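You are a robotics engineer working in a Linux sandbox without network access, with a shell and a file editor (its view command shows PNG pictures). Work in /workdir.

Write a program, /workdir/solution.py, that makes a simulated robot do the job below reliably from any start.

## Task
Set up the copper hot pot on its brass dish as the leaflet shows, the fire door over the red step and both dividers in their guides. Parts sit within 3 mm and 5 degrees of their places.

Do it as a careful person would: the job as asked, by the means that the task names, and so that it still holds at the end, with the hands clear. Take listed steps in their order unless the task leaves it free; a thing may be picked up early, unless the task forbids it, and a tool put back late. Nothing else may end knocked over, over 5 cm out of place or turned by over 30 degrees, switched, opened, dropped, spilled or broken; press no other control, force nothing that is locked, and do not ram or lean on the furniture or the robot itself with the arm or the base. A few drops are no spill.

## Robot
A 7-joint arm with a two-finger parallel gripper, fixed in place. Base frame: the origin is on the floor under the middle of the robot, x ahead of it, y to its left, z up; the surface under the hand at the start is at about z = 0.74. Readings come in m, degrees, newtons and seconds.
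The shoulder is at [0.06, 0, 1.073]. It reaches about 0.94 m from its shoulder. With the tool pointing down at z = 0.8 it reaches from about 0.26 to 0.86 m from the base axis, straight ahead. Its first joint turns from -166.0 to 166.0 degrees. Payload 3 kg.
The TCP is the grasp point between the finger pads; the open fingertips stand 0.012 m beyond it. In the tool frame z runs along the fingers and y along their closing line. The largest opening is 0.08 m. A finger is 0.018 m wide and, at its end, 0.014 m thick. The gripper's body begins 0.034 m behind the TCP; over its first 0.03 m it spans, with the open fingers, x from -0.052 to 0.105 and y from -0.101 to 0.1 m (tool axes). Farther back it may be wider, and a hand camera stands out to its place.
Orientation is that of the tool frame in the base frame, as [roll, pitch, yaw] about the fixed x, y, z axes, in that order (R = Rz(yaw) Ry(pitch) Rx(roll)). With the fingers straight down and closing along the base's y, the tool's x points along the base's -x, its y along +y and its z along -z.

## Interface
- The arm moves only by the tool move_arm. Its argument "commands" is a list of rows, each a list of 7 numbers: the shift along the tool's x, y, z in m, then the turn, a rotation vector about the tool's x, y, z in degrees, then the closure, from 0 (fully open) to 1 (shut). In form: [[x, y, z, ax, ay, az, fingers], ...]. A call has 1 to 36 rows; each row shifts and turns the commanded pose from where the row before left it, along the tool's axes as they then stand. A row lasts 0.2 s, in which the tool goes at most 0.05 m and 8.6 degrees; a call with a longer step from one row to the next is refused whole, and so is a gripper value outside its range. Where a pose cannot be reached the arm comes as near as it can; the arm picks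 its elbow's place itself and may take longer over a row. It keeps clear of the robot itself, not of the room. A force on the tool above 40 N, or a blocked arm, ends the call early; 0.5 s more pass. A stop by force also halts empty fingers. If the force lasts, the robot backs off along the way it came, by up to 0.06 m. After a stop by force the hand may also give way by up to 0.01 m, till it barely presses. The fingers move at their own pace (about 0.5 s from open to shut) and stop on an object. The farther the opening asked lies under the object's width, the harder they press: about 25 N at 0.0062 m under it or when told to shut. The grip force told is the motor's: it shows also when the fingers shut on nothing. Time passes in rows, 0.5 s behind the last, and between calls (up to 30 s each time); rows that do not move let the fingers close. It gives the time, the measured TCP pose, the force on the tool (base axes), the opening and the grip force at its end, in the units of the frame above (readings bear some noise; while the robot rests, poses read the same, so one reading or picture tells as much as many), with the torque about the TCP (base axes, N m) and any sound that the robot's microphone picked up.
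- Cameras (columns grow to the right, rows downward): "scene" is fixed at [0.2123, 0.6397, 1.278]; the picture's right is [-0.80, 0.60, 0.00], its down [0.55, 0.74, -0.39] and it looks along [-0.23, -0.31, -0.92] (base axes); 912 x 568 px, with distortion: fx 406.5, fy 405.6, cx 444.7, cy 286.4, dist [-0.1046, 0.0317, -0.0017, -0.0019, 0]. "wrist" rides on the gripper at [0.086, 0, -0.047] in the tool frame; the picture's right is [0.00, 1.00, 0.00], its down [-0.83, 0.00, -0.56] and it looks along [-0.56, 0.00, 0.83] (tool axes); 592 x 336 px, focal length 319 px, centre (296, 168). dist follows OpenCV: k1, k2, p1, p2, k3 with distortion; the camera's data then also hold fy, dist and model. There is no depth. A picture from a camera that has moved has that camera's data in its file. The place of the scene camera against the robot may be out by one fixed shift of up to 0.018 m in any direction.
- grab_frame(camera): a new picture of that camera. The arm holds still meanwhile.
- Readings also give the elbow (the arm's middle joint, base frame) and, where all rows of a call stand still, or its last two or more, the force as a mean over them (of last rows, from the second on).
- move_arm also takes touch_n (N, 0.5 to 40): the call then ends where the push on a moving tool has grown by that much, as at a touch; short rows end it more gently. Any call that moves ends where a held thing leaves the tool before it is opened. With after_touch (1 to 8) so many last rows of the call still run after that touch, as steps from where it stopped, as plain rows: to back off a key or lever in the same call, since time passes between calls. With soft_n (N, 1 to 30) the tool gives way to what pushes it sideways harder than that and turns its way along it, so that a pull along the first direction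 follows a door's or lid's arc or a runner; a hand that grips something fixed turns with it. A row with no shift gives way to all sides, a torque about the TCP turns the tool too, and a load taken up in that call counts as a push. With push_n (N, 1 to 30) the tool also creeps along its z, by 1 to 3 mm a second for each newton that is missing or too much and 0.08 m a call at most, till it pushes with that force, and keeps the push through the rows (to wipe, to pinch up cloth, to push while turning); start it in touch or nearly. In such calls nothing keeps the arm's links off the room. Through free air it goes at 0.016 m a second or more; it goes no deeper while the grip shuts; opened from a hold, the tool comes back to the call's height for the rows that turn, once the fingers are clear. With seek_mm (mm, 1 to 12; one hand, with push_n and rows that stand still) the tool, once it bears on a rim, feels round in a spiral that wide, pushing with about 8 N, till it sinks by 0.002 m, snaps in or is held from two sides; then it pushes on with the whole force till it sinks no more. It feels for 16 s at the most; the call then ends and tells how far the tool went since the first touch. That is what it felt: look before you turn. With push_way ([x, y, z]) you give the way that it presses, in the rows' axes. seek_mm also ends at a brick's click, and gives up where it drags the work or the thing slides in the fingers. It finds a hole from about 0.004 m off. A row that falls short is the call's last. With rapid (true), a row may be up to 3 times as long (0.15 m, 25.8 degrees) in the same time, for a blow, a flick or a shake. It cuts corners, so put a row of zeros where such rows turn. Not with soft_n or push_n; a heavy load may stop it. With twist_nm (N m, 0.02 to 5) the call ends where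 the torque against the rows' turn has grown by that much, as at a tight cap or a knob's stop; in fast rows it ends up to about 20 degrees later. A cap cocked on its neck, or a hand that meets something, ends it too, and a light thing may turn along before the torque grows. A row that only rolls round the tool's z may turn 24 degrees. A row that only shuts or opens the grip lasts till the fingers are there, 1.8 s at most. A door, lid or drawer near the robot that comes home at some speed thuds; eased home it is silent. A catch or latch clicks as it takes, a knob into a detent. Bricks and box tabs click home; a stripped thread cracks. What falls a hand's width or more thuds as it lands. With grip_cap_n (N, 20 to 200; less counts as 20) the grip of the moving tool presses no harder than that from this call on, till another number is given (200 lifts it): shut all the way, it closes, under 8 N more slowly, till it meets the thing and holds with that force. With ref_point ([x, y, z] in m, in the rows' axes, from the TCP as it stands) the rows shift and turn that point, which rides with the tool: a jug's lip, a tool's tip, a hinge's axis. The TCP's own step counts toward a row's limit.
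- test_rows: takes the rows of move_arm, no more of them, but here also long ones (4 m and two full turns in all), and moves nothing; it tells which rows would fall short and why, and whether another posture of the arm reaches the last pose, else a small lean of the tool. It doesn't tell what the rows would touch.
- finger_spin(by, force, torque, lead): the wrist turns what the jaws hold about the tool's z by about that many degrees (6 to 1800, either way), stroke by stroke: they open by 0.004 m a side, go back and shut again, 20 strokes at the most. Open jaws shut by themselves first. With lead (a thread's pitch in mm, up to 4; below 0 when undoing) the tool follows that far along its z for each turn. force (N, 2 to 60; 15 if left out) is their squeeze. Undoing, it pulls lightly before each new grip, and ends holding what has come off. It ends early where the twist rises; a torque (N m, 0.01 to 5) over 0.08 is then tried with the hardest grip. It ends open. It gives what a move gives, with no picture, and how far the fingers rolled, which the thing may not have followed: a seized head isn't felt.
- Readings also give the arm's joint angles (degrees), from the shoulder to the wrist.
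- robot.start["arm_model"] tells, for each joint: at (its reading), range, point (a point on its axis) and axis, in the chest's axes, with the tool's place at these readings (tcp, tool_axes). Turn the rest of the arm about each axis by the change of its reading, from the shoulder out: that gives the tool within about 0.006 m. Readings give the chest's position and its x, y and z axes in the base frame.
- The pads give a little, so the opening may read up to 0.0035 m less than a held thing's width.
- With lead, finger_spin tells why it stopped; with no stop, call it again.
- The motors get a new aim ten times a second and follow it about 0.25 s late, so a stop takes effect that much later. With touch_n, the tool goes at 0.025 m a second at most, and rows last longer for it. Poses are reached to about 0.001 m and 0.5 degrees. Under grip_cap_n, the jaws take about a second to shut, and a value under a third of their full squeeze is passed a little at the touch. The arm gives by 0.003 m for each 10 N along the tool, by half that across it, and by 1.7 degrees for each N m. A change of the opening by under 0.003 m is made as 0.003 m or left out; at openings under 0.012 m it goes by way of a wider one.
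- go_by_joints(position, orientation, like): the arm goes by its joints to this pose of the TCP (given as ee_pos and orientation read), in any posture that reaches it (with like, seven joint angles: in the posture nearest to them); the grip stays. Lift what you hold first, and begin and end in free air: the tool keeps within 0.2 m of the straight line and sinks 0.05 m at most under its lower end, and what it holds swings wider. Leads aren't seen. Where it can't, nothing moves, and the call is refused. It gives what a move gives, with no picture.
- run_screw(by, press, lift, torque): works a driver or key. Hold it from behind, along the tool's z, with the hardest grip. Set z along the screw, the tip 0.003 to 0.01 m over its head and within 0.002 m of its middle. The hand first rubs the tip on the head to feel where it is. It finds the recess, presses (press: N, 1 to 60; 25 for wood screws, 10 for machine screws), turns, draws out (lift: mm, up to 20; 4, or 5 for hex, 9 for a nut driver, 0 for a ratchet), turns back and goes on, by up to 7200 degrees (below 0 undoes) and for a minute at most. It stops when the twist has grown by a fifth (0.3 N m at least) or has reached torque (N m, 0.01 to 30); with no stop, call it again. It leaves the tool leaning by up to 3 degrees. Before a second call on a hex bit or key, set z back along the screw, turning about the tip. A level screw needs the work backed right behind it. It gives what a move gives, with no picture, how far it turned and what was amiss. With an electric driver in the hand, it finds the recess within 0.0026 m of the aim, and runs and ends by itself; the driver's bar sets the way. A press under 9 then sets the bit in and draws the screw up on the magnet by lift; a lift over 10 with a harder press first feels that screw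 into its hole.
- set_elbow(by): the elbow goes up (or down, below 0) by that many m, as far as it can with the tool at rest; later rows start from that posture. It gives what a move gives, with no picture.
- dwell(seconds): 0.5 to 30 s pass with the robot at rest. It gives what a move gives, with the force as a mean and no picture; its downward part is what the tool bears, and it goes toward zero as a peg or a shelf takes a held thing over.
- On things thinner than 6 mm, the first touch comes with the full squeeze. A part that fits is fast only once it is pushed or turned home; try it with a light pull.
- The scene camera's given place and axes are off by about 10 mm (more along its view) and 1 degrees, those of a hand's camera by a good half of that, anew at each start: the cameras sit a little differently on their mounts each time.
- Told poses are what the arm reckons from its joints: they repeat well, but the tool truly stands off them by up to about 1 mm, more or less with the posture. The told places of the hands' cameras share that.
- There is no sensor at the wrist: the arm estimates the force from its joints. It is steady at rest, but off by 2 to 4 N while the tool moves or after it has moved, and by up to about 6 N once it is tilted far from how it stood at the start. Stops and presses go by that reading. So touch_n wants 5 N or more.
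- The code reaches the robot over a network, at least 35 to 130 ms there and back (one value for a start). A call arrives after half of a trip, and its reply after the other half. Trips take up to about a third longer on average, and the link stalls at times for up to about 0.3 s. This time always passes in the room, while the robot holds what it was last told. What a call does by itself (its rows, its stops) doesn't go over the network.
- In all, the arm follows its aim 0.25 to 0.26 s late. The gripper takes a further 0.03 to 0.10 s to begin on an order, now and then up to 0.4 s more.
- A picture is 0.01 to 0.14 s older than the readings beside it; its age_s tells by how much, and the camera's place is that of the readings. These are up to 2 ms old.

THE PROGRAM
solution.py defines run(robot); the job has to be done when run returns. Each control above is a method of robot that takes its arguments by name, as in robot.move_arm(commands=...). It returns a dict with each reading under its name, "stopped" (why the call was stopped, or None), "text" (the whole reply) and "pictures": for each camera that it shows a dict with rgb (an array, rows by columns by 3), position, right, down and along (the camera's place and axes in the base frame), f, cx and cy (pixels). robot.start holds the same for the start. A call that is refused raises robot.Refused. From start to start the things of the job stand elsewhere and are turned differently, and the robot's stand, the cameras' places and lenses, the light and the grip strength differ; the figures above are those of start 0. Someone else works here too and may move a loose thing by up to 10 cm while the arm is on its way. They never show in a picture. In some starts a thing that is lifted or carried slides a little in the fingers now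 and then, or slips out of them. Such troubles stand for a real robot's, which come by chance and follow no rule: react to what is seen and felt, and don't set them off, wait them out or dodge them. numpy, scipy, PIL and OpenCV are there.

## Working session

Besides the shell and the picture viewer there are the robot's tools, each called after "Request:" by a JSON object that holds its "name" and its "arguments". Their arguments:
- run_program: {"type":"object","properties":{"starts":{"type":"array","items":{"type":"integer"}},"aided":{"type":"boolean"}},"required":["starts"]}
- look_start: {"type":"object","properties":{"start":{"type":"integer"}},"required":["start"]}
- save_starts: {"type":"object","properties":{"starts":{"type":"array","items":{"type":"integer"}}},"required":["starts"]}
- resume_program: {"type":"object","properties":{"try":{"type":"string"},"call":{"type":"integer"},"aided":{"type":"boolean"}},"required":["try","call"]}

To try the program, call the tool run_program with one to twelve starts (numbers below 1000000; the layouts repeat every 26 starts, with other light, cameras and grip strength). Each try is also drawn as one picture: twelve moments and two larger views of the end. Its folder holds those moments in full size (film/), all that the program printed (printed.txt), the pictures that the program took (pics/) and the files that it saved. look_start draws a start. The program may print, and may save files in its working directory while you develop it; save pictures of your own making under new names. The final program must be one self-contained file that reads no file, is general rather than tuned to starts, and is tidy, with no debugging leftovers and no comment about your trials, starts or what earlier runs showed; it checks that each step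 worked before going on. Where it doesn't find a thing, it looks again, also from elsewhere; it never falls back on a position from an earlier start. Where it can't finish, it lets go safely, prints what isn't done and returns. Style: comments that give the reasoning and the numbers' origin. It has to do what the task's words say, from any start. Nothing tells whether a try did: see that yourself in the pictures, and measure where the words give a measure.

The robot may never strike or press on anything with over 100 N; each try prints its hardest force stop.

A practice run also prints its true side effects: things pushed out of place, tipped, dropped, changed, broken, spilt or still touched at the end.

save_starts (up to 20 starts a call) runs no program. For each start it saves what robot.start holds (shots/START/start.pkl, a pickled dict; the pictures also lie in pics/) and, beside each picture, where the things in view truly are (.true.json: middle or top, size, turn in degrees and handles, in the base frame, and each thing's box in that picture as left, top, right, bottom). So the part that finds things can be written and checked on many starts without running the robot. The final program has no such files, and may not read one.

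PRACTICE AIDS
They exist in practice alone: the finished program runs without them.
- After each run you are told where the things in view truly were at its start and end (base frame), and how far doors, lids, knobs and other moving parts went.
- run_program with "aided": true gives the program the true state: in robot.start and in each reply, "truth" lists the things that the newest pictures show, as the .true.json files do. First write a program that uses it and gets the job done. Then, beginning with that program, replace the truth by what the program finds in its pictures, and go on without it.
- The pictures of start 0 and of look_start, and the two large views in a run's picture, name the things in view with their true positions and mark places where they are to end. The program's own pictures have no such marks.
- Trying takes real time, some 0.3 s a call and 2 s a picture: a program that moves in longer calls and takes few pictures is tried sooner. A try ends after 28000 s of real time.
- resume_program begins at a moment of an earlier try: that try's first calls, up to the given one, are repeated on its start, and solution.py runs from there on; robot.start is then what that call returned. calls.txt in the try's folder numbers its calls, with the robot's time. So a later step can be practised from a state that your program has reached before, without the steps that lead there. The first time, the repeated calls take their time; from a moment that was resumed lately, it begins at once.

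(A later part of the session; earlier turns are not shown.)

```bash
cd /workdir; cat src/f_table.py
```

```text
# ---------------------------------------------------------------- the table

class Table:
    """The board, what is known to stand on it, and the room that this leaves."""

    WALL = -0.52   # in the board's frame; the true wall is some 0.05 m farther left

    def __init__(self):
        self.parts = leaflet()
        self.dish = self.parts[0]
        self.board = None   # its pose; its foot is the table's top
        self.racks = []     # the poses of dividers in the racks

    @property
    def top(self):
        """The height of the board's top."""
        return self.board.p[2] + BOARD.height

    @property
    def stack(self):
        """The parts that are in place on the dish."""
        return [part for part in self.parts if part.placed and part.base]

    def things(self, *but):
        """The shapes and poses of all that stands on the board, but for these parts."""
        found = [(shape, self.board * place) for shape, place in BOARD.fittings]
        for part in self.parts:
            if part.pose and part not in but:
                found.append((part.shape, part.pose))
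                found += [(shape, part.pose * place) for shape, place in part.shape.fittings]
        return found

    def twins(self, part):
        """The other parts of its kind whose places are known."""
        return [p for p in self.parts if p.shape is part.shape and p is not part and p.pose]

    def room(self, points, *but):
        """How far the points are from the nearest thing, leaving out these parts."""
        x, y, z = self.board.local(points).T
        # The table's top, the wall, and the leaflet, which stands 0.03 m behind the board's
        # left half and leans back.
        gaps = [z.min(), x.min() - self.WALL, np.maximum(0.2 + 0.3 * z - y, x - 0.1).min()]
        for shape, pose in [(BOARD, self.board)] + self.things(*but):
            rough = np.linalg.norm(points - pose(shape.middle), axis=1) - shape.span
            near = rough < 0.03
            gaps.append(shape.distance(pose.local(points[near])).min() if near.any() else rough.min())
        return min(gaps)

    def hand_room(self, tool, opening, but=None):
        return self.room(arm_points(tool, opening), but)

    def swept_room(self, points, way, length, but):
        """The room of points that go along a direction, in steps of 3 mm that miss no thin rim."""
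        shifts = np.arange(0.003, length, 0.003)[:, None, None] * way
        return self.room((points + shifts).reshape(-1, 3), but)

    def close_room(self, tool, opening, but):
        """The hand's room on the last 18 mm of its ways to a pose."""
        return min(self.swept_room(arm_points(tool, opening), way, 0.02, but) for way in (UP, -tool.axis))

    def way_out(self, tool, opening, part, load):
        """How far a hand under the pot's rim has to draw back along its fingers before it can
        rise, and the room that it has on that way with the points of its load."""
        hand = arm_points(tool, opening)
        for run in (0.045, 0.07, 0.1, 0.13):
            # The load begins in touch with what it lies against.
            room = min(self.swept_room(hand, -tool.axis, run, part),
                       self.swept_room(load, -tool.axis, run, part) + 0.003)
            both = np.concatenate([hand, load]) - run * tool.axis
            if room <= 0 or self.swept_room(both, UP, 0.12, part) > 0.01:
                return run, room
        return run, 0

    def passage(self, tool, opening, but):
        """The hand's room on its ways to and from a pose: along its fingers, and straight up."""
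        return min(self.hand_room(tool.shifted(rise * UP - back * tool.axis), opening, but)
                   for back, rise in ((0.02, 0), (0.045, 0), (0.045, 0.04), (0, 0.02), (0, 0.045), (0, 0.07)))

    def relief(self, but):
        """A function that gives the height of what lies under points, leaving out one part."""
        pitch, corner = 0.003, np.array([-0.66, -0.39])
        cells = lattice(np.arange(0, 1.32, pitch) + corner[0], np.arange(0, 0.78, pitch) + corner[1], [0])
        heights = (np.abs(cells[:, :2]) < BOARD.half[:2]).all(axis=1) * BOARD.height
        cells, rises = self.board(cells), np.arange(0, 0.26, 0.002)
        for shape, pose in self.things(but):
            near = np.linalg.norm((cells - pose(shape.middle))[:, :2], axis=1) < shape.span
            solid = shape.distance(pose.local(cells[near, None] + UP * rises[:, None])) < pitch / 2
            heights[near] = np.maximum(heights[near], (rises * solid).max(axis=1) - MM)
        heights = heights.reshape(-1, len(np.arange(0, 0.78, pitch))) + self.board.p[2]

        def height(points):
            index = np.round((self.board.local(points)[..., :2] - corner) / pitch).astype(int)
            return heights[tuple(np.moveaxis(np.clip(index, 0, np.array(heights.shape) - 1), -1, 0))]
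        return height

    def free_places(self, part, near=None, roll=0.0):
        """Points of the board where a part has room: roomy ones near a point first.

        That point is, as a rule, on the way to the dish and 0.55 m from the shoulder, where
        the hand can lean to all sides. The part may roll so far without leaving the board.
        """
        if near is None:
            near = np.array([*(SHOULDER + 0.55 * level(azimuth(self.dish.middle)))[:2], self.top])
        places = lattice(np.arange(-0.36, 0.37, 0.015), np.arange(-0.165, 0.17, 0.015), [BOARD.height])
        span = part.shape.span
        inside = np.abs(places[:, :2]) < BOARD.half[:2] - max(min(span, 0.05), roll)
        places = self.board(places[inside.all(axis=1)])
        gaps = np.full(len(places), 0.05)
        for shape, pose in self.things(part):
            middle = pose(shape.middle)
            radius = np.linalg.norm((pose(shape.hull) - middle)[:, :2], axis=1).max()
            # The gripper's body needs room too beside the pot on its stand, which is 0.16 m high.
            radius += 0.06 * (pose(shape.hull)[:, 2].max() > self.top + 0.13)
            gaps = np.minimum(gaps, np.linalg.norm((places - middle)[:, :2], axis=1) - radius - span)
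        worth = np.where(gaps > 0.005, 4 * gaps - np.linalg.norm(places - near, axis=1), -np.inf)
        return places[peaks(places, worth, 0.05, 12)]

    def free_spots(self, part, near=None):
        """Poses in which a part may be stood."""
        if part.shape is DIVIDER:
            return [rack for rack in self.racks if self.room(rack([[0, 0, 0.03]]), part) > 0.01]
        return [Pose(place) for place in self.free_places(part, near)]

    def over_dish(self, point, margin):
        return np.linalg.norm((point - self.dish.middle)[:2]) < DISH.radius + margin

    # ------------------------------------------------------------ ways through the air

    def lowest(self, points):
        """How far the points must be over their present height to pass all things by 20 mm.

        That is enough for the arm's cutting corners and for a load that slides down a little.
        """
        least = self.top + 0.02 - points[:, 2].min()
        rise = least + 0.28
        while rise > least:
            spare = self.room(points + rise * UP) - 0.02
            if spare < 0.003:
                return rise
            rise -= spare
        return least

    def route(self, start, goal, outline, load=None, bow=0.0, skew=1.0):
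        """Poses that lead over the things between two poses, and what that route costs.

        outline gives the points of the hand and its load for a pose. bow bends the route to
        one side, most of all early or late by skew. A load is kept as low as may be, and the
        cost is how far and how awkwardly it would fall, summed along the way.
        """
        way = between(start, goal, 0.025)
        shares = np.arange(1, len(way) + 1) / len(way)
        aside = bow * level(heading_of(goal.p - start.p) + 90)
        way = [tool.shifted(aside * np.sin(np.pi * share ** skew)) for tool, share in zip(way, shares)]
        way = [start] + [tool.shifted(self.board.R[:, 0] * max(
            self.WALL + 0.02 - self.board.local(outline(tool))[:, 0].min(), 0)) for tool in way]
        own = np.array([tool.p[2] for tool in way])
        ground = own + [self.top - outline(tool)[:, 2].min() for tool in way]
        clear = own + [self.lowest(outline(tool)) for tool in way]
        # Parts up to 29 mm high are passed over wherever someone may have put them.
        unknown = max([0.029] + [p.shape.height for p in self.parts if not p.pose and p is not load])
        need = np.maximum(clear, ground + unknown + 0.011)
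        need = np.maximum(need, np.maximum(np.r_[need[1:], 0], np.r_[0, need[:-1]]))
        keep = [0, -1] if load else slice(None)
        need[keep] = np.maximum(need, own)[keep]
        # No dipping between two high stretches.
        heights = np.minimum(np.maximum.accumulate(need), np.maximum.accumulate(need[::-1])[::-1])
        way = [Pose([*tool.p[:2], z], tool.R) for tool, z in zip(way, heights)]
        places = self.board.local(np.array([tool.p for tool in way]))
        astray = (np.abs(places[:, :2]) > BOARD.half[:2] - 0.03).any(axis=1) * 0.1
        risk = heights + clear - 2 * ground + astray + [bool(bow) and not reachable(tool) for tool in way]
        if load and load.shape.rolls:
            # It bounces and rolls about as far as it falls, and the table ends 0.04 m before the board.
            # A part on the floor is lost for good, so that counts as much as all else together.
            inland = np.maximum(places[:, 1] + BOARD.half[1] + 0.04, 0)
            risk += 1.4 * np.exp(-inland / np.maximum(heights - ground, 0.01))
        cost = risk[1:] @ np.linalg.norm(np.diff(places[:, :2], axis=0), axis=1)
        return [drawn_in(tool) for tool in way] + [goal], cost


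# ---------------------------------------------------------------- planning moves

# Take the part, at its pose start, with the grip and lower it to the goal, or so far short of
# it. It may first touch at the height entry over the goal; that is 0 on the open board. With a
# run, the hand comes and leaves by so much along its fingers, as there is no room straight up.
Move = collections.namedtuple('Move', 'part grip goal entry short start run', defaults=[None, 0])

ROLL = 0.075   # a part that is laid on its side may roll on by half a turn or so


def hovering(goal, entry):
    """Where a carry ends and the lowering begins: 20 mm over the first touch, and over the racks."""
    return goal.shifted((max(entry, 0.015) + 0.02) * UP)


def first(count, things):
    return list(itertools.islice(things, count))


class Planner:
    """Works out moves on the table as it is known."""

    def __init__(self, table):
        self.table = table

    def move_to(self, part, grip, goals, entry=0.0, falls=(0.0,), spare=0.0):
        """The Move to the best of the goals, or None. The hand must pass all things by spare."""
        table = self.table
        goals = [goal for goal in goals
                 if reachable(goal * grip.tool) and reachable(hovering(goal, entry) * grip.tool)]
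        goals.sort(key=lambda goal: awkwardness(goal * grip.tool))
        for short, goal in itertools.product(falls, goals):
            tool = goal.shifted(short * UP) * grip.tool
            if (all(table.hand_room(tool, width, part) > 0.5 * MM for width in (grip.opening, grip.width))
                    and table.passage(tool, grip.opening, part) > spare
                    and table.close_room(tool, grip.opening, part) > 0.5 * MM):
                return Move(part, grip, goal, entry, short)
        return None

    def standing(self, part, grip, spots):
        """The Move that stands a part, held like this, on one of the spots."""
        shape = part.shape
        if shape is DIVIDER:
            # A rack is 13 mm high. Half of that holds it while it slides down the rest.
            goals = [spot * upright((0, 0, 0), a) for spot in spots for a in (0, 180)]
            falls = np.arange(8) * MM
            return self.move_to(part, grip, goals, 0.014, falls, 0.003) if grip.lean < 66 else None
        # Where the hand cannot lean so far, a squat part may be let go on the edge of its
        # foot, at up to two thirds of the tilt from which it rights itself.
        for tilt in np.arange(0, min(shape.rights * 2 / 3, grip.lean + 1), 6):
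            R = turn(unit(np.cross(grip.tool.axis, -UP)), tilt)
            if grip.lean - tilt < 66:
                choices = ([(spot.p, yaw) for yaw in range(0, 360, 30)] for spot in spots)
                move = self.resting(part, grip, R, choices)
                if move:
                    return move
        return None

    def lying(self, part, grip, poses):
        """The Move that lays a part, held like this, on its side as one of these poses does."""
        down = grip.tool.axis * [1, part.shape is not DIVIDER, 0]
        if np.linalg.norm(down) < 0.5:
            return None
        R = turn(unit(np.cross(down, -UP)), part.shape.lies)
        choices = ([(pose(part.shape.middle), heading_of(pose.axis) - heading_of(R[:, 2]))] for pose in poses)
        return self.resting(part, grip, R, choices)

    def resting(self, part, grip, R, choices):
        """The Move that rests a part, tipped by R, on the board. Each choice lists places and yaws."""
        tipped = part.shape.posed(np.zeros(3), R)
        tipped = tipped.shifted(-UP * tipped(part.shape.hull)[:, 2].min())
        lack = -(tipped * grip.tool)(hand_points(grip.opening))[:, 2].min()
        # Held by its edges, a divider is let go a little over the board.
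        falls = np.arange(3 if part.shape is DIVIDER else 1) * MM
        for choice in choices if lack < falls[-1] - 0.5 * MM else ():
            goals = [upright([*place[:2], self.table.top], yaw) * tipped for place, yaw in choice]
            move = self.move_to(part, grip, goals, 0.0, falls, 0.008)
            if move:
                return move
        return None

    def access(self, part, tool, opening, spare):
        """The run of a Move that takes the part with the tool at this pose, and the hand's room.
        A run has to pass all things by spare."""
        table = self.table
        room = there = table.hand_room(tool, opening, part)
        for measure in (table.passage, table.close_room):
            room = min(room, measure(tool, opening, part)) if room > 0 else room
        if room > 0 or there <= 0:
            return 0, room
        run, room = table.way_out(tool, opening, part, part.pose(part.shape.hull))
        return run, min(room, there) * (room > spare)

    def best_move(self, part, grips, onward, spare=0.004):
        """The handiest Move with one of the grips, or None. onward gives the Move for a grip."""
        def usable(start, grip):
            # The fingers point down by 30 degrees or more, and the gripper's body clears the part.
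            tool, points = start * grip.tool, hand_points(grip.opening)
            return (tool.axis[2] < -0.5 and abs(tool.R[2, 1]) < 0.75 and reachable(tool)
                    and part.shape.distance(grip.tool(points[points[:, 2] < -0.03])).min() > 0.002)

        def price(start, grip):
            # A way of taking it that has come to nothing before costs more each time.
            return awkwardness(start * grip.tool) + grip.cost + 3 * part.tried(start * grip.tool) ** 2

        # The block is the same at both ends, so either will do for its top.
        starts = [part.pose] + [BLOCK.flipped(part.pose)] * (part.shape is BLOCK)
        priced = [(price(*way), *way) for way in itertools.product(starts, grips) if usable(*way)]
        least, best = np.inf, None
        for cost, start, grip in sorted(priced, key=lambda choice: choice[0]):
            if cost >= least:
                break
            run, room = self.access(part, start * grip.tool, grip.opening, spare)
            # Places are known to about 1.5 mm. So 3 mm of room cost as much as a lean of
            # 14 degrees or a fall of 12 mm into the seat, and 8 mm cost nothing.
            cost += max(8 - room / MM, 0) ** 3 / 30
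            move = room > 0 and cost < least and onward(grip)
            if move:
                # Letting go of a tilted part is a risk too.
                cost += move.short / 0.003 + (move.goal.tilt / 4 if move.goal.tilt < 80 else 0)
                if cost < least:
                    least, best = cost, move._replace(start=start, run=run)
        return best

    def move_in(self, part):
        """The Move that takes a part straight to its seat."""
        goals = part.goals()
        return self.best_move(part, part.grips(),
                              lambda grip: self.move_to(part, grip, goals, part.entry, part.falls))

    def move_up(self, part, spots):
        """The Move that stands a part on one of the spots."""
        return self.best_move(part, part.grips() + part.rescue_grips(),
                              lambda grip: self.standing(part, grip, spots))

    def move_round(self, part, spots):
        """The Move that lays a part on its side, so turned that it can then be stood up."""
        table, shape = self.table, part.shape

        @functools.lru_cache
        def poses():
            places = table.free_places(part, roll=ROLL)[:4]
            # It is easiest to take with its top toward the robot and a little to one side.
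            lying = (shape.posed(place, turn(UP, azimuth(place) + bearing) @ turn([0, 1, 0], shape.lies))
                     for place in places for bearing in (120, 150, 90, 225, 60, 270))
            lying = (pose.shifted(UP * (table.top - pose(shape.hull)[:, 2].min())) for pose in lying)
            return first(8, (pose for pose in lying if table.room(pose(shape.hull), part) > -MM
                             and part.suppose(pose, self.move_up, part, spots)))

        return self.best_move(part, part.rescue_grips() + part.grips(),
                              lambda grip: self.lying(part, grip, poses()))

    def move_out(self, part):
        """The Move that takes a part out into the open, lying as it does."""
        places = (p for p in self.table.free_places(part, roll=ROLL)
                  if np.linalg.norm(p - part.middle) > 0.06)
        choices = [[(place, yaw) for yaw in range(0, 360, 30)] for place in first(3, places)]
        return self.best_move(part, part.pinches(),
                              lambda grip: self.resting(part, grip, part.pose.R, choices), spare=0)

    def own_move(self, part, direct=True):
        """The Move that puts a part in, or else stands, turns or shifts it so that this can follow."""
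        move = direct and self.move_in(part)
        if not move:
            spots = self.table.free_spots(part)
            spots = first(4, (spot for spot in spots if part.suppose(spot, self.move_in, part)))
            move = spots and (self.move_up(part, spots) or self.move_round(part, spots)
                              or self.move_out(part))
        return move

    def hindrances(self, part):
        """The loose parts without any one of which this part could be moved, the nearest first."""
        others = [p for p in self.table.parts
                  if p.pose and not p.placed and p is not part and p.shape is not DIVIDER]
        others.sort(key=lambda p: p.shape.distance(p.pose.local(part.middle)))
        return (other for other in others if other.suppose(None, self.own_move, part))

    def move_away(self, other, part):
        """The Move that takes another part out of this one's way."""
        spots = self.table.free_spots(other, other.middle + 0.1 * unit(other.middle - part.middle))
        spots = first(2, (spot for spot in spots if other.suppose(spot, self.own_move, part)))
        return self.move_up(other, spots)
```

```bash
cd /workdir; cat src/g_finder.py src/e_leaflet.py
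```

```text
# ---------------------------------------------------------------- finding parts in pictures

SURE = 25   # a find that is worth more needs no comparing with others


class Finder:
    """Finds the table's parts in pictures."""

    def __init__(self, table):
        self.table = table

    def aim(self, views, part):
        """Let the pictures allow for all that may hide this part."""
        for view in views:
            view.blockers = self.table.things(part)

    def attitudes(self, part, fallen):
        """The ways in which a part may be turned: a few as a rule, but any after a fall.

        They lie so close together that no point of the part is more than about 8 mm off.
        """
        shape = part.shape
        known = [R @ part.pose.R for R in leanings([0, 8], 8)] if part.pose else []
        if shape is DIVIDER:
            loose = [R @ turn(UP, a) @ turn([0, 1, 0], 90)
                     for R in leanings([0, 20, 40, 60, 80], 25) for a in range(0, 90, 15)]
            return known + [self.table.board.R] + loose * fallen
        if shape.radius < 0.05:
            return known + (leanings(range(0, 181, 18), 20) if fallen else leanings([0, 14, 28, 90], 16))
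        if fallen and shape is STAND:
            return known + leanings(range(0, 91, 10), 11)
        if fallen and shape is not DISH:
            return known + leanings(range(0, 65, 8), 9)
        return known + leanings([0, 6, 12], 8)

    def fit(self, part, views, starts, span):
        """The best Match of a part within span of the poses to start from."""
        shape, fallen = part.shape, part.last is not None
        self.aim(views, part)
        matches = [search(shape, views, starts, cloud(span, 0.003, 0.009), 0.003, keep=4 + len(starts) // 40)]
        if part.pose:
            matches.append(search(shape, views, [part.pose], cloud(5 * MM, MM, MM), MM, NEAR))
        pose = max(matches, key=lambda m: m.score).pose
        if fallen:
            # A finer round, also with the other ends that it may have come to rest on.
            for pose in [pose] + [shape.flipped(pose, degrees) for degrees in shape.flips]:
                starts = [pose.turned(R, pose(shape.middle)) for R in leanings([0, 7], 8)]
                matches.append(search(shape, views, starts, cloud(0.006, 0.002, 0.004), 0.002, keep=2))
        if shape.keys is not None:
            matches = [Match(shape, refine(shape, best_yaw(shape, m.pose, views), views), views)
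                       for m in (matches if fallen else [max(matches, key=lambda m: m.score)])]
        # In doubt it stands the right way up.
        match = max(matches, key=lambda m: m.score * (1 + 0.05 * m.pose.axis[2]))
        if fallen:
            match.believable &= (self.possible(part, match.pose)
                                 and self.covered(part, match.pose, views) < match.score / 3)
        if shape is BLOCK and match.pose.tilt > 90:
            match.pose = shape.flipped(match.pose)
        return match

    def measure(self, part, views):
        """The best Match of a part in close pictures of the place where it should be."""
        shape, fallen = part.shape, part.last is not None
        starts = [shape.posed(part.middle, R) for R in self.attitudes(part, fallen)]
        match = self.fit(part, views, starts, 0.018)
        if fallen and shape is DIVIDER:
            # The outline of its underside, 3 mm off, makes for near misses: try all round the find.
            starts = [match.pose.turned(R, match.pose(shape.middle)) for R in leanings([0, 4, 8, 12], 5)]
            finer = search(shape, views, starts, cloud(0.004, MM, 0.007), MM, keep=12)
            match = finer if finer.believable and self.possible(part, finer.pose) else match
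        return match

    def follow(self, part, views):
        """The pose of a part that may have slid by a few mm."""
        self.aim(views, part)
        match = search(part.shape, views, [part.pose], cloud(5 * MM, MM, MM), MM, NEAR)
        return match.pose if match.believable else part.pose

    def covered(self, part, pose, views):
        """How much of the bigger parts' score a part at this pose would hide.

        Where they show right through it, its edges are only borrowed from them.
        """
        total = 0
        for other in self.table.parts:
            if other.pose and other not in self.lesser(part):
                for sign, extra in ((1, []), (-1, [(part.shape, pose)])):
                    for view in views:
                        view.blockers = self.table.things(part, other) + extra
                    total += sign * Match(other.shape, other.pose, views).score
        self.aim(views, part)
        return total

    def places(self, part, near):
        """Where a part may be: within 0.14 m of a point, or else anywhere beside the others.
        Their height is halfway between the table's and the board's."""
        across, along = np.arange(-0.5, 0.5, 0.006), np.arange(-0.24, 0.24, 0.006)
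        places = self.table.board(lattice(across, along, [0.009]))
        if near is not None:
            return places[np.linalg.norm((places - near)[:, :2], axis=1) < 0.14]
        for other in self.table.parts:
            if other.pose and other is not part and other.shape is not DIVIDER:
                places = places[np.linalg.norm((places - other.middle)[:, :2], axis=1) > other.shape.radius]
        return places

    def outline_leads(self, part, views, places, turns, relief):
        """Groups of poses at which the pictures show something of the part's outline.

        It is tried on the board, and with a relief also on top of what stands there.
        """
        shape, found = part.shape, []
        for R in turns:
            hull = (shape.hull - shape.middle) @ R.T
            middles = places - UP * hull[:, 2].min()
            if relief:
                rises = (relief(middles[:, None] + hull[::3]) - hull[::3, 2]).max(axis=1) - middles[:, 2]
                middles = np.concatenate([middles, (middles + rises[:, None] * UP)[rises > 0.008]])
            scores = sum(view.scan(shape, R, middles) for view in views)
            found += [(scores[i], middles[i], R) for i in peaks(middles, scores, 0.03, 6)]
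        found.sort(key=lambda lead: -lead[0])
        scores, middles, turns = (np.array(column) for column in zip(*found))
        groups = [np.flatnonzero(np.linalg.norm(middles - middles[i], axis=1) < 0.02)
                  for i in peaks(middles, scores, 0.02, 6)]
        return [[shape.posed(middles[k], turns[k]) for k in group[:8]] for group in groups]

    def leads(self, part, views, near):
        """Groups of poses from which to start fits for a missing part, the likeliest first."""
        table, shape = self.table, part.shape
        places, turns = self.places(part, near), self.attitudes(part, part.last is not None)
        relief = table.relief(part) if near is not None else None
        if shape is DIVIDER:
            yield from ([rack] for rack in table.free_spots(part))
        if relief and part.base and part.base.placed:
            yield [part.place()]
        if shape.radius < 0.05:
            # Small parts show best by their colour.
            feet = places
            if relief:
                rises = relief(places) - places[:, 2]
                feet = np.concatenate([places, (places + rises[:, None] * UP)[rises > 0.008]])
            for i in peaks(feet, spots(shape, views, feet + shape.middle), 0.03, 8):
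                poses = [shape.posed(feet[i], R) for R in turns]
                yield [pose.shifted(UP * (feet[i, 2] - pose(shape.hull)[:, 2].min())) for pose in poses]
        if relief:
            yield from self.outline_leads(part, views, places, turns, relief)
        elif shape.radius > 0.05:
            # Far from where it fell, a big part stands, or has rolled there.
            rough = leanings([0, 90] if shape is STAND and part.last is not None else [0], 11)
            for group in self.outline_leads(part, views, places, rough, None):
                yield group + [shape.posed(group[0](shape.middle), R) for R in self.attitudes(part, False)]

    def spot(self, part, views, near=None):
        """The likeliest pose of a missing part in these pictures, or None, and what that is worth."""
        best, found = 3, None   # a divider seen from afar, the faintest part, is worth 4 or more
        for starts in self.leads(part, views, near):
            match = self.fit(part, views, starts, 0.015)
            # What a close look has not borne out counts half each time, and what would be
            # partly hidden by other things counts only for its share that is not.
            misses = sum(np.linalg.norm(match.pose(part.shape.middle) - miss) < 0.025 for miss in part.misses)
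            for view in views:
                view.blockers = []
            bare = match.count / max(Match(part.shape, match.pose, views).count, 1)
            worth = match.score * (match.edges - CHANCE) * bare / 2 ** misses
            if match.believable and worth > best and self.possible(part, match.pose):
                best, found = worth, match.pose
                if worth > SURE:
                    break
        return found, best

    def lesser(self, part):
        """The part and those smaller than it, which its fall may have knocked out of their places."""
        return [p for p in self.table.parts if p.shape.radius < part.shape.radius and p.base] + [part]

    def possible(self, part, pose):
        """Whether a part could rest so: neither afloat, nor sunk in, nor in another's place."""
        table, shape = self.table, part.shape
        points = pose(np.concatenate([shape.hull, shape.edges[:, 0]]))
        if part.last is None or shape is DIVIDER:
            free = table.room(points, part) > -0.008   # racks and guides are taken for solid
        else:
            # The walls are thin: what reaches through one is told by no small shift setting it free.
            free = any(table.room(points + shift, *self.lesser(part)) > -MM
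                       for shift in cloud(0.004, 0.002, 0.006))
        taken = any(np.linalg.norm(twin.middle - pose(shape.middle)) < 0.015 for twin in table.twins(part))
        return free and not taken and table.room(points, part) < 0.008

    def settle(self, divider):
        """A divider that lies rests on what is under it; one in a rack shows where the slot is."""
        table, pose = self.table, divider.pose
        if pose.tilt > 60:
            if abs(pose.R[2, 0]) > 0.99 and divider.middle[2] < table.top + 0.004:
                pose = pose.turned(swing(pose.R[:, 0], np.sign(pose.R[2, 0]) * UP), divider.middle)
            divider.pose = pose.shifted(-UP * table.room(pose(DIVIDER.hull), divider))
        for i, rack in enumerate(table.racks):
            if np.linalg.norm(divider.middle - rack(DIVIDER.middle)) < 0.004:
                table.racks[i] = Pose([*pose.p[:2], rack.p[2]], rack.R)

    def notice(self, views, but=None):
        """Give up the places of loose parts which these pictures should show and do not.

        The dish counts as loose till the first part sits on it.
        """
        loose = [p for p in self.table.parts if not p.placed and not p.knocked]
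        for part in loose + [self.table.dish] * (not self.table.stack):
            if not part.pose or part is but:
                continue
            # From less than 17 degrees above, a part shows too little of its rims to be judged.
            above = [view for view in views if unit(view.camera.p - part.middle)[2] > 0.3]
            self.aim(above, part)
            sight = Match(part.shape, part.pose, above)
            if sight.count < 60 or sight.seen < 0.3:
                continue
            # What was seen from afar only may be 5 mm off.
            match = search(part.shape, above, [part.pose], cloud(0.006, 0.002, 0.004), 0.002, NEAR)
            match = max(sight, match, key=lambda m: m.score)
            shifted = np.linalg.norm(match.pose(part.shape.middle) - part.middle)
            # Bright metal mirrors its neighbours, so a wrong colour counts only with weak edges.
            if match.edges < (0.55 if match.colour < 0.35 else 0.3) or (part.placed and shifted > 0.004):
                print(f'{part.name}: it has been moved')
                part.lose()
            elif match.believable and not part.placed:
                part.pose = match.pose


# ---------------------------------------------------------------- the leaflet

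class Grip:
    """A way to hold a part: the tool's pose in the part's frame, and the part's width there.

    cost tells how poor a hold it is, in the units of awkwardness. In a grip that is not
    square to it, the part may turn as the fingers close.
    """

    def __init__(self, tool, width, cost=0.0, square=True):
        self.tool, self.width = tool, width
        self.lean = angle_between(tool.axis, -UP)
        self.cost = cost + square * self.lean / 6
        # The pads give by up to 3.5 mm, and more on a narrow edge.
        self.least = max(width - 0.006 if square else 0, width / 2)
        # The fingers go round a thin wall with 5 mm a side, round other things with 9 mm.
        self.opening = min(width + (0.018 if width > 0.01 else 0.011), WIDE)


class Part:
    """A part and its place in the leaflet. Lengths are given in mm.

    base, seat: the part that it goes on, and where its foot then is in that part's frame.
    entry: how far over its seat it may first touch. falls: how far over its seat it may be let
    go; the least one is taken for which the hand has room. width, tip: its width where it is held,
    and how near to its foot the fingertips come. waist: the height and width at which it can be
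    held from any side, should it have fallen over. hides: the parts that it covers up.
    """

    def __init__(self, shape, base=None, seat=(0, 0, 0), entry=0, falls=(0,), width=0, tip=0, waist=(),
                 hides=()):
        self.shape, self.name, self.base, self.hides = shape, shape.name, base, hides
        self.seat, self.waist = Pose(np.array(seat) * MM), np.array(waist) * MM
        self.entry, self.falls, self.width, self.tip = entry * MM, np.array(falls) * MM, width * MM, tip * MM
        self.pose = None      # where it is, as far as is known
        self.last = None      # where its middle was when it went missing, till it is seen closely
        self.searches = 0     # made since then
        self.misses = []      # places that a close look found empty
        self.reaches = []     # the poses in which the tool has gone for it
        self.seatings = 0     # how often it has been put in
        self.knocked = False  # it has fallen on the stack, or something has fallen near it there
        self.placed = False

    @property
    def middle(self):
        return self.pose(self.shape.middle)

    def lose(self):
        if self.last is None:
            self.last = self.middle
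        self.pose, self.placed = None, False

    def tried(self, tool):
        """How often the tool has gone for it in much the same pose: within 15 mm and some 20 degrees."""
        return sum(np.linalg.norm(tool.p - other.p) < 0.015 and np.abs(tool.R - other.R).max() < 0.35
                   for other in self.reaches)

    def suppose(self, pose, plan, *arguments):
        """What the plan would give if the part had this pose."""
        real, self.pose = self.pose, pose
        found = plan(*arguments)
        self.pose = real
        return found

    def headings(self):
        """The camera's headings round a round part, beginning with a level closing line."""
        return heading_of(self.pose.R[2]) + np.arange(0, 360, 15)

    def grips(self):
        """The grips from above, with which it can be put in."""
        if self.shape is STAND:
            # Too wide for the jaws: pinch its wall, 30 degrees or more away from the notches.
            holds = [(polar(0.0535, a, 0), a + side, 0) for a in range(0, 360, 15)
                     if abs(wrap(a, 180)) >= 30 for side in (-90, 90)]
        elif self.shape is DIVIDER:
            # Off its middle or nearer to its top, if the hand needs that to pass the chimney.
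            holds = [(np.array([0, y, z]) * MM, a, abs(y) / 8 + z / 5)
                     for a in (90, 270) for y in (0, -8, 8, -15, 15) for z in (0, 6, 12)]
        elif self.shape is LID:
            # At the edge of the arm's reach, the pads, 18 mm wide, may take its neck short of the middle.
            holds = [(MM * off * level(a), a, abs(off)) for a in self.headings() for off in (0, -3, 3, -6, 6)]
        else:
            # In the holder, only the block's top is free.
            rises = (0, 0.007) if self.shape is BLOCK else (0,)
            holds = [(z * UP, a, z / 0.002) for a in self.headings() for z in rises]
        return [Grip(Pose(at + UP * (self.tip + finger_depth(lean)), pointing_down(heading, lean)),
                     self.width, cost)
                for at, heading, cost in holds for lean in range(-48, 49, 8)]

    def rescue_grips(self):
        """The other grips, with which it can be turned up again."""
        if self.shape is STAND:
            # Its wall from the foot, or else from rim to rim; both away from the door.
            by_foot = [Grip(STAND.flipped(Pose()) * grip.tool, grip.width) for grip in self.grips()
                       if abs(wrap(heading_of(grip.tool.p) - 90)) > 40]
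            across = [Pose(polar(0.053, a, 0.031), np.column_stack([s * level(a + 90), -s * UP, -level(a)]))
                      for a in range(0, 360, 15) if abs(wrap(a, 180)) >= 30 and abs(wrap(a + 90)) > 40
                      for s in (-1, 1)]
            return by_foot + [Grip(tool, STAND.height) for tool in across]
        if self.shape is DIVIDER:
            # By two edges, from one face, with the fingers' corners 0.5 mm short of the other face.
            grips = []
            for face, spin, lean in itertools.product((-90, 90), (0, 90, 180, 270), range(-60, 61, 5)):
                R = turn([0, 1, 0], face) @ pointing_down(spin, lean)
                x = np.sign(face) * (finger_depth(lean) - MM)
                grips += [Grip(Pose([x, 0, z], R), 0.044 if spin % 180 else 0.05, z / 0.01)
                          for z in ([0.022] if spin % 180 else [0.03, 0.037])]
            return grips
        if not len(self.waist):
            return []
        height, width = self.waist
        axes = [pointing_down(a, lean) for a in self.headings() for lean in range(-160, 161, 8)]
        return [Grip(Pose(height * UP - back * R[:, 2], R), width, back / 0.008)
                for R in axes for back in (0, 0.004, 0.008)]

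    def pinches(self):
        """Grips across it as it lies, from any side. They serve only to shift it."""
        if self.shape is DIVIDER:
            return self.rescue_grips()
        grips, hull = [], self.pose(self.shape.hull) - self.middle
        for heading in heading_of(self.pose.axis) + np.arange(0, 360, 15):
            across = level(heading + 90)
            ends = hull @ across
            centre = self.middle + across * (ends.max() + ends.min()) / 2
            # A round wall has to be taken near its middle; flat ends hold anywhere.
            backs = (0, 4, 8, 14, 20) if abs(across @ self.pose.axis) > 0.99 else (0, 4, 8)
            axes = [pointing_down(heading, lean) for lean in range(-56, 57, 8)]
            grips += [Grip(self.pose.inverse() * Pose(centre - back * MM * R[:, 2], R), np.ptp(ends),
                           back / 8, square=False) for R in axes for back in backs]
        return [grip for grip in grips if grip.width < WIDE - 0.004]

    @property
    def dish(self):
        return self.base.dish if self.base else self

    def place(self, pull=0.7 * MM):
        """Its seat on its base. Each seat has over 1 mm of play, and so much of that may go
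        toward the dish's axis, so that errors do not add up along the stack."""
        base, dish = self.base.pose, self.dish.pose
        back = (dish.p - base.p) * [1, 1, 0]
        back = back * min(1, pull / (np.linalg.norm(back) + 1e-9))
        yaw = dish.yaw + wrap(base.yaw - dish.yaw, 180) * bool(self.base.shape.period)
        return upright(base.p + back, yaw) * self.seat

    def goals(self):
        """The poses in which it counts as seated."""
        place = self.place()
        return [place * upright((0, 0, 0), a) for a in range(0, 360, self.shape.period or 15)]

    def turn_from(self, pose):
        return abs(wrap(self.pose.yaw - pose.yaw, self.shape.period)) if self.shape.period else 0

    def seated(self):
        """Whether it is within the task's 3 mm and 5 degrees of its seat, less a degree for the measuring."""
        if not self.base:
            return True
        place = self.place(0)
        off = np.linalg.norm(place.local(self.middle) - self.shape.middle)
        # Only a divider's top edge shows clearly. Its guides keep it more upright than pictures can tell.
        if off > 0.003 or self.pose.tilt > (8 if self.shape is DIVIDER else 4) or self.turn_from(place) > 4:
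            return False
        if self.knocked or self.shape not in (STAND, POT, LID):
            return True
        # The errors of these three add up, so they are worth another try to get them truer to the dish.
        off = np.linalg.norm((self.pose.p - self.dish.pose.p)[:2])
        return max(off / MM, self.turn_from(self.dish.pose)) < 1.4 + 0.8 * self.seatings


def leaflet():
    """The parts in the order of the leaflet's steps."""
    dish = Part(DISH)
    holder = Part(HOLDER, dish, (0, 0, 5), entry=4, width=48, tip=10, waist=(11, 48))
    block = Part(BLOCK, holder, (0, 0, 4), entry=19, falls=range(13), width=37, tip=13, waist=(14, 37))
    burner = Part(BURNER, holder, (0, 0, 14), entry=17, width=56, tip=10, waist=(12, 56),
                  hides=(holder, block))
    stand = Part(STAND, dish, (0, 0, 5), entry=13, width=4, tip=28)
    pot = Part(POT, stand, (0, 0, 54), entry=8, width=44, tip=72, hides=(dish, burner, stand))
    near, far = (Part(DIVIDER, pot, (0, y, 12), entry=38, falls=range(23), width=3, tip=24)
                 for y in (-54, 54))
    lid = Part(LID, pot, (0, 0, 58), entry=44, width=52, tip=28, hides=(pot, near, far))
    # Pressed on its top, the loose stack shifts. Heights are known to 1.5 mm, so the last two
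    # are let go that much early.
    flue = Part(FLUE, pot, (0, 0, 92), entry=10, falls=[1.5], width=38, tip=30, waist=(34, 39))
    cap = Part(CAP, flue, (0, 0, 56.5), entry=7, falls=[1.5], width=16, tip=15, waist=(8, 42))
    return [dish, holder, block, burner, stand, pot, near, far, lid, flue, cap]
```

```bash
cd /workdir; ls runs/040_start1045; cat runs/040_start1045/printed.txt; sed -n 140,215p runs/040_start1045/calls.txt | cut -c1-220
```

```text
calls.txt
film
film.png
pics
printed.txt
solution.py
broth divider: it does not go in
broth divider: there is no way to take hold of it
broth divider: it slipped out of the fingers
broth divider: it does not go in
broth divider: it has been moved
copper pot: things round it have changed
broth divider: it has been moved
copper pot: things round it have changed
broth divider: it has been moved
copper pot: things round it have changed
broth divider: it does not go in
broth divider: it does not go in
broth divider: it slipped out of the fingers
broth divider: it slipped out of the fingers
broth divider: it slipped out of the fingers
broth divider: it slipped out of the fingers
broth divider: it is no longer where it was
broth divider: it does not go in
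Not done. Not in place: broth divider, broth divider, ring lid, flue pipe, damper cap
140 334.8 s move_arm
141 342.6 s move_arm
142 344.7 s move_arm
143 346.6 s move_arm
144 347.5 s move_arm
145 355.3 s move_arm
146 357.1 s move_arm
147 358.2 s move_arm
148 366.3 s move_arm
149 368.1 s move_arm
150 368.9 s move_arm
151 376.8 s move_arm
152 378.6 s move_arm
153 380.5 s move_arm
154 381.3 s move_arm
155 389.1 s move_arm
156 390.8 s move_arm
157 392.6 s move_arm
158 395.0 s move_arm
159 396.6 s move_arm
160 398.4 s move_arm
161 401.1 s move_arm
162 401.2 s grab_frame
163 404.0 s move_arm
164 404.1 s grab_frame
165 437.6 s move_arm
166 437.7 s grab_frame
167 441.2 s move_arm
168 441.3 s grab_frame
169 444.8 s move_arm
170 444.9 s grab_frame
171 476.7 s move_arm
172 476.9 s grab_frame
173 481.1 s move_arm
174 481.2 s grab_frame
175 489.9 s move_arm
176 490.0 s grab_frame
177 492.9 s move_arm
178 493.0 s grab_frame
179 525.8 s move_arm
180 525.9 s grab_frame
181 529.4 s move_arm
182 529.5 s grab_frame
183 533.0 s move_arm
184 533.1 s grab_frame
185 565.1 s move_arm
186 565.2 s grab_frame
187 569.5 s move_arm
188 569.6 s grab_frame
189 578.5 s move_arm
190 578.6 s grab_frame
191 582.9 s move_arm
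192 583.0 s grab_frame
193 593.2 s move_arm
194 593.4 s grab_frame
195 597.7 s move_arm
196 597.8 s grab_frame
197 607.0 s move_arm
198 611.3 s move_arm
199 611.4 s grab_frame
200 615.7 s move_arm
201 615.8 s grab_frame
202 620.9 s move_arm
203 621.0 s grab_frame
204 625.3 s move_arm
205 625.4 s grab_frame
206 629.6 s move_arm
207 629.8 s grab_frame
208 631.1 s move_arm
209 633.7 s move_arm
210 634.7 s move_arm
211 636.7 s move_arm
212 638.7 s move_arm
213 641.6 s move_arm
214 641.7 s grab_frame
215 644.6 s move_arm
```

```bash
cd /workdir; cat src/d_arm.py; sed -n 95,165p runs/040_start1045/calls.txt | tr '\n' ';' ; ls runs/040_start1045/pics | head -90 | tr '\n' ' '; cat dev/p.py dev/resume2.py
```

```text
# ---------------------------------------------------------------- the arm

SHOULDER = np.array([0.06, 0.0, 1.073])
STRETCH = 0.713        # upper arm and forearm reach 0.719 m; the rest keeps the elbow bent
FOLD = 0.27            # so near to the shoulder the wrist comes with the elbow 15 degrees off its stop
BEARINGS = (-100, 190)  # the last joint allows -119 to 209 degrees; the elbow takes a share
WIDE = 0.08            # the largest opening
BALL = 0.065 * unit(lattice([-1, 0, 1], [-1, 0, 1], [-1, 0]))   # the underside of a thick joint


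class Trouble(Exception):
    """A step went wrong in a way that a fresh look and another try may mend."""


class Bumped(Trouble):
    """The arm has run into something."""


def pointing_down(heading, lean=0):
    """The tool's axes with the camera facing the heading and the fingers straight down,
    or leaning from there about their closing line."""
    return np.column_stack([-level(heading), level(heading + 90), -UP]) @ turn([0, 1, 0], lean)


def finger_depth(lean):
    """How far under the TCP leaning fingers reach: their tips stand 12 mm beyond it, and
    their corners 9 mm beside it."""
    return np.abs(level(lean)) @ [0.012, 0.009, 0]


def azimuth(p):
    return heading_of(p - SHOULDER)


def split(tool):
    """A tool's turn as its lean off the vertical (a rotation vector) and its bearing.

    The bearing is the camera's heading less the arm's, which is what the last joint sets.
    """
    lean = swing(-UP, tool.axis)
    heading = heading_of(-lean.T @ tool.R[:, 0])
    middle = np.mean(BEARINGS)
    return Rotation.from_matrix(lean).as_rotvec(), middle + wrap(heading - azimuth(tool.p) - middle)


def posture(tool):
    """With the elbow up: the wrist's centre, the forearm's direction and the side it comes from.

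    By arm_model the wrist is 0.207 m behind the TCP and 0.088 m off its axis, upper arm and
    forearm span 0.327 and 0.393 m, and the forearm's axis is 12 degrees steeper than its span.
    """
    back = tool.p - 0.207 * tool.axis
    forearm = back - SHOULDER
    for _ in range(3):
        side = unit(tool.axis * (forearm @ tool.axis) - forearm)
        wrist = back + 0.088 * side
        out = np.linalg.norm(wrist - SHOULDER)
        dip = np.degrees(np.arccos(min((0.393 ** 2 + out ** 2 - 0.327 ** 2) / (2 * 0.393 * out), 1))) + 12
        forearm = turn(level(azimuth(wrist) + 90), dip) @ unit(wrist - SHOULDER)
    return wrist, forearm, side


def overreach(tool):
    return np.linalg.norm(posture(tool)[0] - SHOULDER) - STRETCH


def reachable(tool):
    """Whether the arm gets there with the elbow up and the wrist bent its usual way."""
    wrist, forearm, side = posture(tool)
    twist = -heading_of(side @ tool.R)
    return (FOLD < np.linalg.norm(wrist - SHOULDER) < STRETCH and angle_between(forearm, tool.axis) > 12
            and side @ level(azimuth(wrist)) < -0.2 and BEARINGS[0] <= split(tool)[1] <= BEARINGS[1]
            and abs(wrap(twist + np.mean(BEARINGS))) < 155)


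def drawn_in(tool):
    """The same pose, moved toward the shoulder if the arm would be overstretched."""
    excess = max(overreach(tool) - 0.003, 0)
    return tool.shifted(-excess * level(azimuth(tool.p)))


def awkwardness(tool):
    """What a pose costs: leaning, and a last joint far from the middle of its range."""
    lean, bearing = split(tool)
    return np.degrees(np.linalg.norm(lean)) / 8 + (abs(bearing - 20) / 90) ** 2


def viewpoint(target, bearing, distance, pitch):
    """The tool's pose for looking at a point, tipped toward the robot where that is far.

    With the fingers straight down the camera looks down at a pitch of 56 degrees.
    """
    R = pointing_down(azimuth(target) + bearing, pitch - 56)
    tool = Pose(target - R @ CAMERA([0, 0, distance]), R)
    for _ in range(20):
        if overreach(tool) > -0.01:
            tool = tool.turned(turn(level(azimuth(target) + 90), -2), target)
    return tool


def between(a, b, stride):
    """Poses on the way from a to b, turning the way round that the last joint allows."""
    (lean_a, bearing_a), (lean_b, bearing_b) = split(a), split(b)
    start, end = azimuth(a.p) + bearing_a, azimuth(b.p) + bearing_b
    degrees = abs(end - start) + np.degrees(np.linalg.norm(lean_b - lean_a))
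    # A row may turn 8.6 degrees; slow rows turn less.
    n = int(max(np.linalg.norm(b.p - a.p) / stride, degrees / min(7.5, 300 * stride))) + 1
    return [Pose(a.p + s * (b.p - a.p),
                 Rotation.from_rotvec(lean_a + s * (lean_b - lean_a)).as_matrix()
                 @ pointing_down(start + s * (end - start))) for s in np.arange(1, n + 1) / n]


@functools.lru_cache
def hand_points(opening):
    """Points on the outside of fingers, gripper and wrist in the tool frame."""
    gap = opening / 2 / MM
    finger = [lattice([-9, 0, 9], [gap, gap + thick / 2, gap + thick], [z])
              for z, thick in ((6, 14), (0, 15), (-8, 17), (-16, 20), (-25, 24))]
    # On the fingertip they lie closer together than any rim is thick.
    finger = np.concatenate(finger + [lattice([-9, 0, 9], np.linspace(gap, gap + 14, 7), [12])])
    across = np.linspace(-101, 101, 21)
    return MM * np.concatenate([
        finger, finger * [1, -1, 1],
        lattice([-18, 0, 18], across, [-34]), lattice([-24, 24], across, [-48, -70, -95]),
        lattice([-30, -41, -52], [-18, 0, 18], [-45, -78]),                  # the box on its back
        [[x, y, z] for x, z in ((40, -70), (55, -70), (70, -63), (85, -54), (101, -45), (115, -70))
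         for y in (-20, 0, 20)],                                             # the hand camera
        [polar(r, a, z) for r, z in ((55, -110), (55, -150), (60, -200)) for a in range(0, 360, 30)]])


def arm_points(tool, opening):
    """The same in the base frame, with balls for the wrist and for the forearm, which passes on its left.

    The arm picks its elbow's place itself, so they may be swung some 30 degrees round the tool.
    """
    wrist, forearm, side = posture(tool)
    left = np.cross(tool.axis, side)
    centres = np.array([wrist, wrist + 0.075 * left, wrist + 0.06 * left - 0.1 * forearm]) - tool.p
    centres = tool.p + np.concatenate([centres @ turn(tool.axis, a).T for a in (-20, 35)])
    return np.concatenate([tool(hand_points(opening)), (centres[:, None] + BALL).reshape(-1, 3)])


class Arm:
    """Moves the tool through poses of the base frame and watches over what it holds."""

    def __init__(self, robot):
        self.robot, self.reading = robot, robot.start
        self.opening = WIDE   # the one asked
        self.held = None      # the width of what is held
        self.run = 0          # how far the hand has to draw back before it can rise

    @property
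    def tool(self):
        return Pose(self.reading['ee_pos'],
                    Rotation.from_euler('xyz', self.reading['orientation'], degrees=True).as_matrix())

    @property
    def width(self):
        return self.reading['grip_width']

    def rows(self, goals, stride):
        rows, at = [], self.tool
        for goal in goals:
            for pose in between(at, goal, stride):
                change = at.inverse() * pose
                spin = Rotation.from_matrix(change.R).as_rotvec(degrees=True)
                rows.append([*change.p.tolist(), *spin.tolist(), 1 - self.opening / WIDE])
                at = pose
        return rows

    def send(self, rows, **options):
        """Run rows and tell whether they were stopped."""
        for i in range(0, len(rows), 36):
            self.reading = self.robot.move_arm(commands=rows[i:i + 36], **options)
            # Empty fingers shut: the width falls by at least half.
            if self.held and self.width < self.held / 2:
                self.held = None
                raise Trouble('it slipped out of the fingers')
            if self.reading['stopped']:
                return True
        return False

    def move(self, *goals, stride=0.04):
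        """Go through free air. A still row at the end lets the arm settle."""
        rows = self.rows(goals, stride)
        if self.send(rows + [[0.0] * 6 + rows[-1][6:]]):
            raise Bumped('a move was stopped: ' + self.reading['stopped'])
        if np.linalg.norm(self.tool.p - goals[-1].p) > 0.01:
            raise Trouble('the arm fell short of its goal')

    def feel(self, goal, stride, newtons):
        """Go slowly till something is touched, and tell how far short of the goal that is.

        The force reading wanders by 4 N, so 6 N is the lightest touch. Never feel on from a
        touch: parts that jam can turn a small push into a hard one.
        """
        self.send(self.rows([goal], stride), touch_n=newtons)
        return np.linalg.norm(self.tool.p - goal.p)

    def set_fingers(self, opening):
        self.opening, self.held = opening, None
        self.send([[0.0] * 6 + [1 - opening / WIDE]])

    def back_off(self):
        """Draw the fingers back, by 0.04 m at least."""
        run, self.run = max(self.run, 0.04), 0
        self.move(drawn_in(self.tool.shifted(-run * self.tool.axis)), stride=0.008)

    def rise(self):
        """Go straight up, to 0.08 m over the finished hot pot."""
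        self.send(self.rows([drawn_in(Pose([*self.tool.p[:2], 1.08], self.tool.R))], 0.02))

    @property
    def tangled(self):
        """Whether the elbow or the wrist has swung round, so that joints will run into their stops."""
        joints = self.reading['joint angles']
        return abs(joints[2]) > 75 or abs(joints[4]) > 100

    def untangle(self):
        """Bring the arm back to its usual posture, high over the table."""
        heading = azimuth(self.tool.p)
        self.rise()
        self.reading = self.robot.go_by_joints(
            position=(SHOULDER + 0.5 * level(heading)).tolist(), orientation=[180, 0, wrap(heading + 180)],
            like=[heading, -5, 0, 125, 0, 60, 0])


95 233.4 s move_arm;96 233.5 s grab_frame;97 237.9 s move_arm;98 238.0 s grab_frame;99 244.4 s move_arm;100 244.5 s grab_frame;101 245.9 s move_arm;102 248.7 s move_arm;103 250.2 s move_arm;104 252.5 s move_arm;105 255.9 s move_arm;106 257.8 s move_arm;107 260.8 s move_arm;108 261.6 s move_arm;109 263.4 s move_arm;110 265.9 s move_arm;111 266.0 s grab_frame;112 270.3 s move_arm;113 270.5 s grab_frame;114 278.8 s move_arm;115 278.9 s grab_frame;116 280.4 s move_arm;117 283.2 s move_arm;118 284.7 s move_arm;119 286.5 s move_arm;120 287.9 s move_arm;121 289.7 s move_arm;122 292.9 s move_arm;123 293.9 s move_arm;124 295.7 s move_arm;125 298.4 s move_arm;126 298.5 s grab_frame;127 302.8 s move_arm;128 302.9 s grab_frame;129 312.2 s move_arm;130 312.3 s grab_frame;131 316.6 s move_arm;132 316.8 s grab_frame;133 321.4 s move_arm;134 321.5 s grab_frame;135 322.9 s move_arm;136 325.7 s move_arm;137 326.7 s move_arm;138 329.0 s move_arm;139 333.2 s move_arm;140 334.8 s move_arm;141 342.6 s move_arm;142 344.7 s move_arm;143 346.6 s move_arm;144 347.5 s move_arm;145 355.3 s move_arm;146 357.1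 s move_arm;147 358.2 s move_arm;148 366.3 s move_arm;149 368.1 s move_arm;150 368.9 s move_arm;151 376.8 s move_arm;152 378.6 s move_arm;153 380.5 s move_arm;154 381.3 s move_arm;155 389.1 s move_arm;156 390.8 s move_arm;157 392.6 s move_arm;158 395.0 s move_arm;159 396.6 s move_arm;160 398.4 s move_arm;161 401.1 s move_arm;162 401.2 s grab_frame;163 404.0 s move_arm;164 404.1 s grab_frame;165 437.6 s move_arm;000_scene.json 000_scene.png 000_wrist.json 000_wrist.png 002_wrist.json 002_wrist.png 005_wrist.json 005_wrist.png 007_wrist.json 007_wrist.png 010_wrist.json 010_wrist.png 012_wrist.json 012_wrist.png 015_wrist.json 015_wrist.png 018_wrist.json 018_wrist.png 020_wrist.json 020_wrist.png 023_wrist.json 023_wrist.png 026_wrist.json 026_wrist.png 028_wrist.json 028_wrist.png 031_wrist.json 031_wrist.png 045_wrist.json 045_wrist.png 048_wrist.json 048_wrist.png 051_wrist.json 051_wrist.png 053_wrist.json 053_wrist.png 056_wrist.json 056_wrist.png 069_wrist.json 069_wrist.png 072_wrist.json 072_wrist.png 074_wrist.json 074_wrist.png 077_wrist.json 077_wrist.png 079_wrist.json 079_wrist.png 093_wrist.json 093_wrist.png 095_wrist.json 095_wrist.png 098_wrist.json 098_wrist.png 100_wrist.json 100_wrist.png 103_wrist.json 103_wrist.png 116_wrist.json 116_wrist.png 118_wrist.json 118_wrist.png 121_wrist.json 121_wrist.png 123_wrist.json 123_wrist.png 125_wrist.json 125_wrist.png 138_wrist.json 138_wrist.png 140_wrist.json 140_wrist.png 143_wrist.json 143_wrist.png 155_wrist.json 155_wrist.png 157_wrist.json 157_wrist.png 160_wrist.json 160_wrist.png 162_wrist.json 162_wrist.png 164_wrist.json 164_wrist.png 196_wrist.json 196_wrist.png 198_wrist.json 198_wrist.png 201_wrist.json 201_wrist.png # p.py run_dir cols scale ids...
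import sys,glob,cv2,numpy as np
F=sorted(glob.glob('/workdir/runs/%s/pics/*_wrist.png'%sys.argv[1]),key=lambda f:int(f.split('/')[-1].split('_')[0]))
cols=int(sys.argv[2]); sc=float(sys.argv[3]); ims=[]
for a in sys.argv[4:]:
    for i in (range(*map(int,a.split('-'))) if '-' in a else [int(a)]):
        im=cv2.resize(cv2.imread(F[i]),None,fx=sc,fy=sc,interpolation=cv2.INTER_AREA if sc<1 else cv2.INTER_CUBIC); cv2.putText(im,'%d c%s'%(i,F[i].split('/')[-1][:3]),(3,12),0,.45,(0,0,255)); ims.append(im)
while len(ims)%cols: ims.append(ims[0]*0)
cv2.imwrite('/tmp/a.png',np.vstack([np.hstack(ims[i:i+cols]) for i in range(0,len(ims),cols)]))
# resume2.py run n_seated [extra]: like resume.py, for runs of the final build
exec(open('/workdir/dev/replay.py').read())
import subprocess
j,P=bearings(sys.argv[1]); seat(j,int(sys.argv[2])); T=j.table
tl=lambda p: p and [p.p.tolist(),p.R.tolist()]
st=dict(slip=tl(j.optics.slip),wood=np.array(j.optics.wood).tolist(),board=tl(T.board),parts=[(tl(p.pose),p.placed) for p in T.parts])
subprocess.run(['/workdir/dev/build.sh'])
open('/workdir/solution.py','a').write('''
ST=%r
def _restore(job):
    P=lambda p: p and Pose(np.array(p[0]),np.array(p[1])); T=job.table
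    job.optics.slip=P(ST['slip']); job.optics.wood=np.array(ST['wood']); T.board=P(ST['board']); T.racks=[T.board*r for r in RACKS]
    for p,(pose,placed) in zip(T.parts,ST['parts']): p.pose=P(pose); p.placed=placed; p.seatings=int(placed)
    JOB[:]=[job]; LOG.append(dict(truth=[],name='',part='',wood=ST['wood']))
    exec(%r)
    return True
Job.get_bearings=_restore
'''%(st,sys.argv[3] if len(sys.argv)>3 else ''))
```

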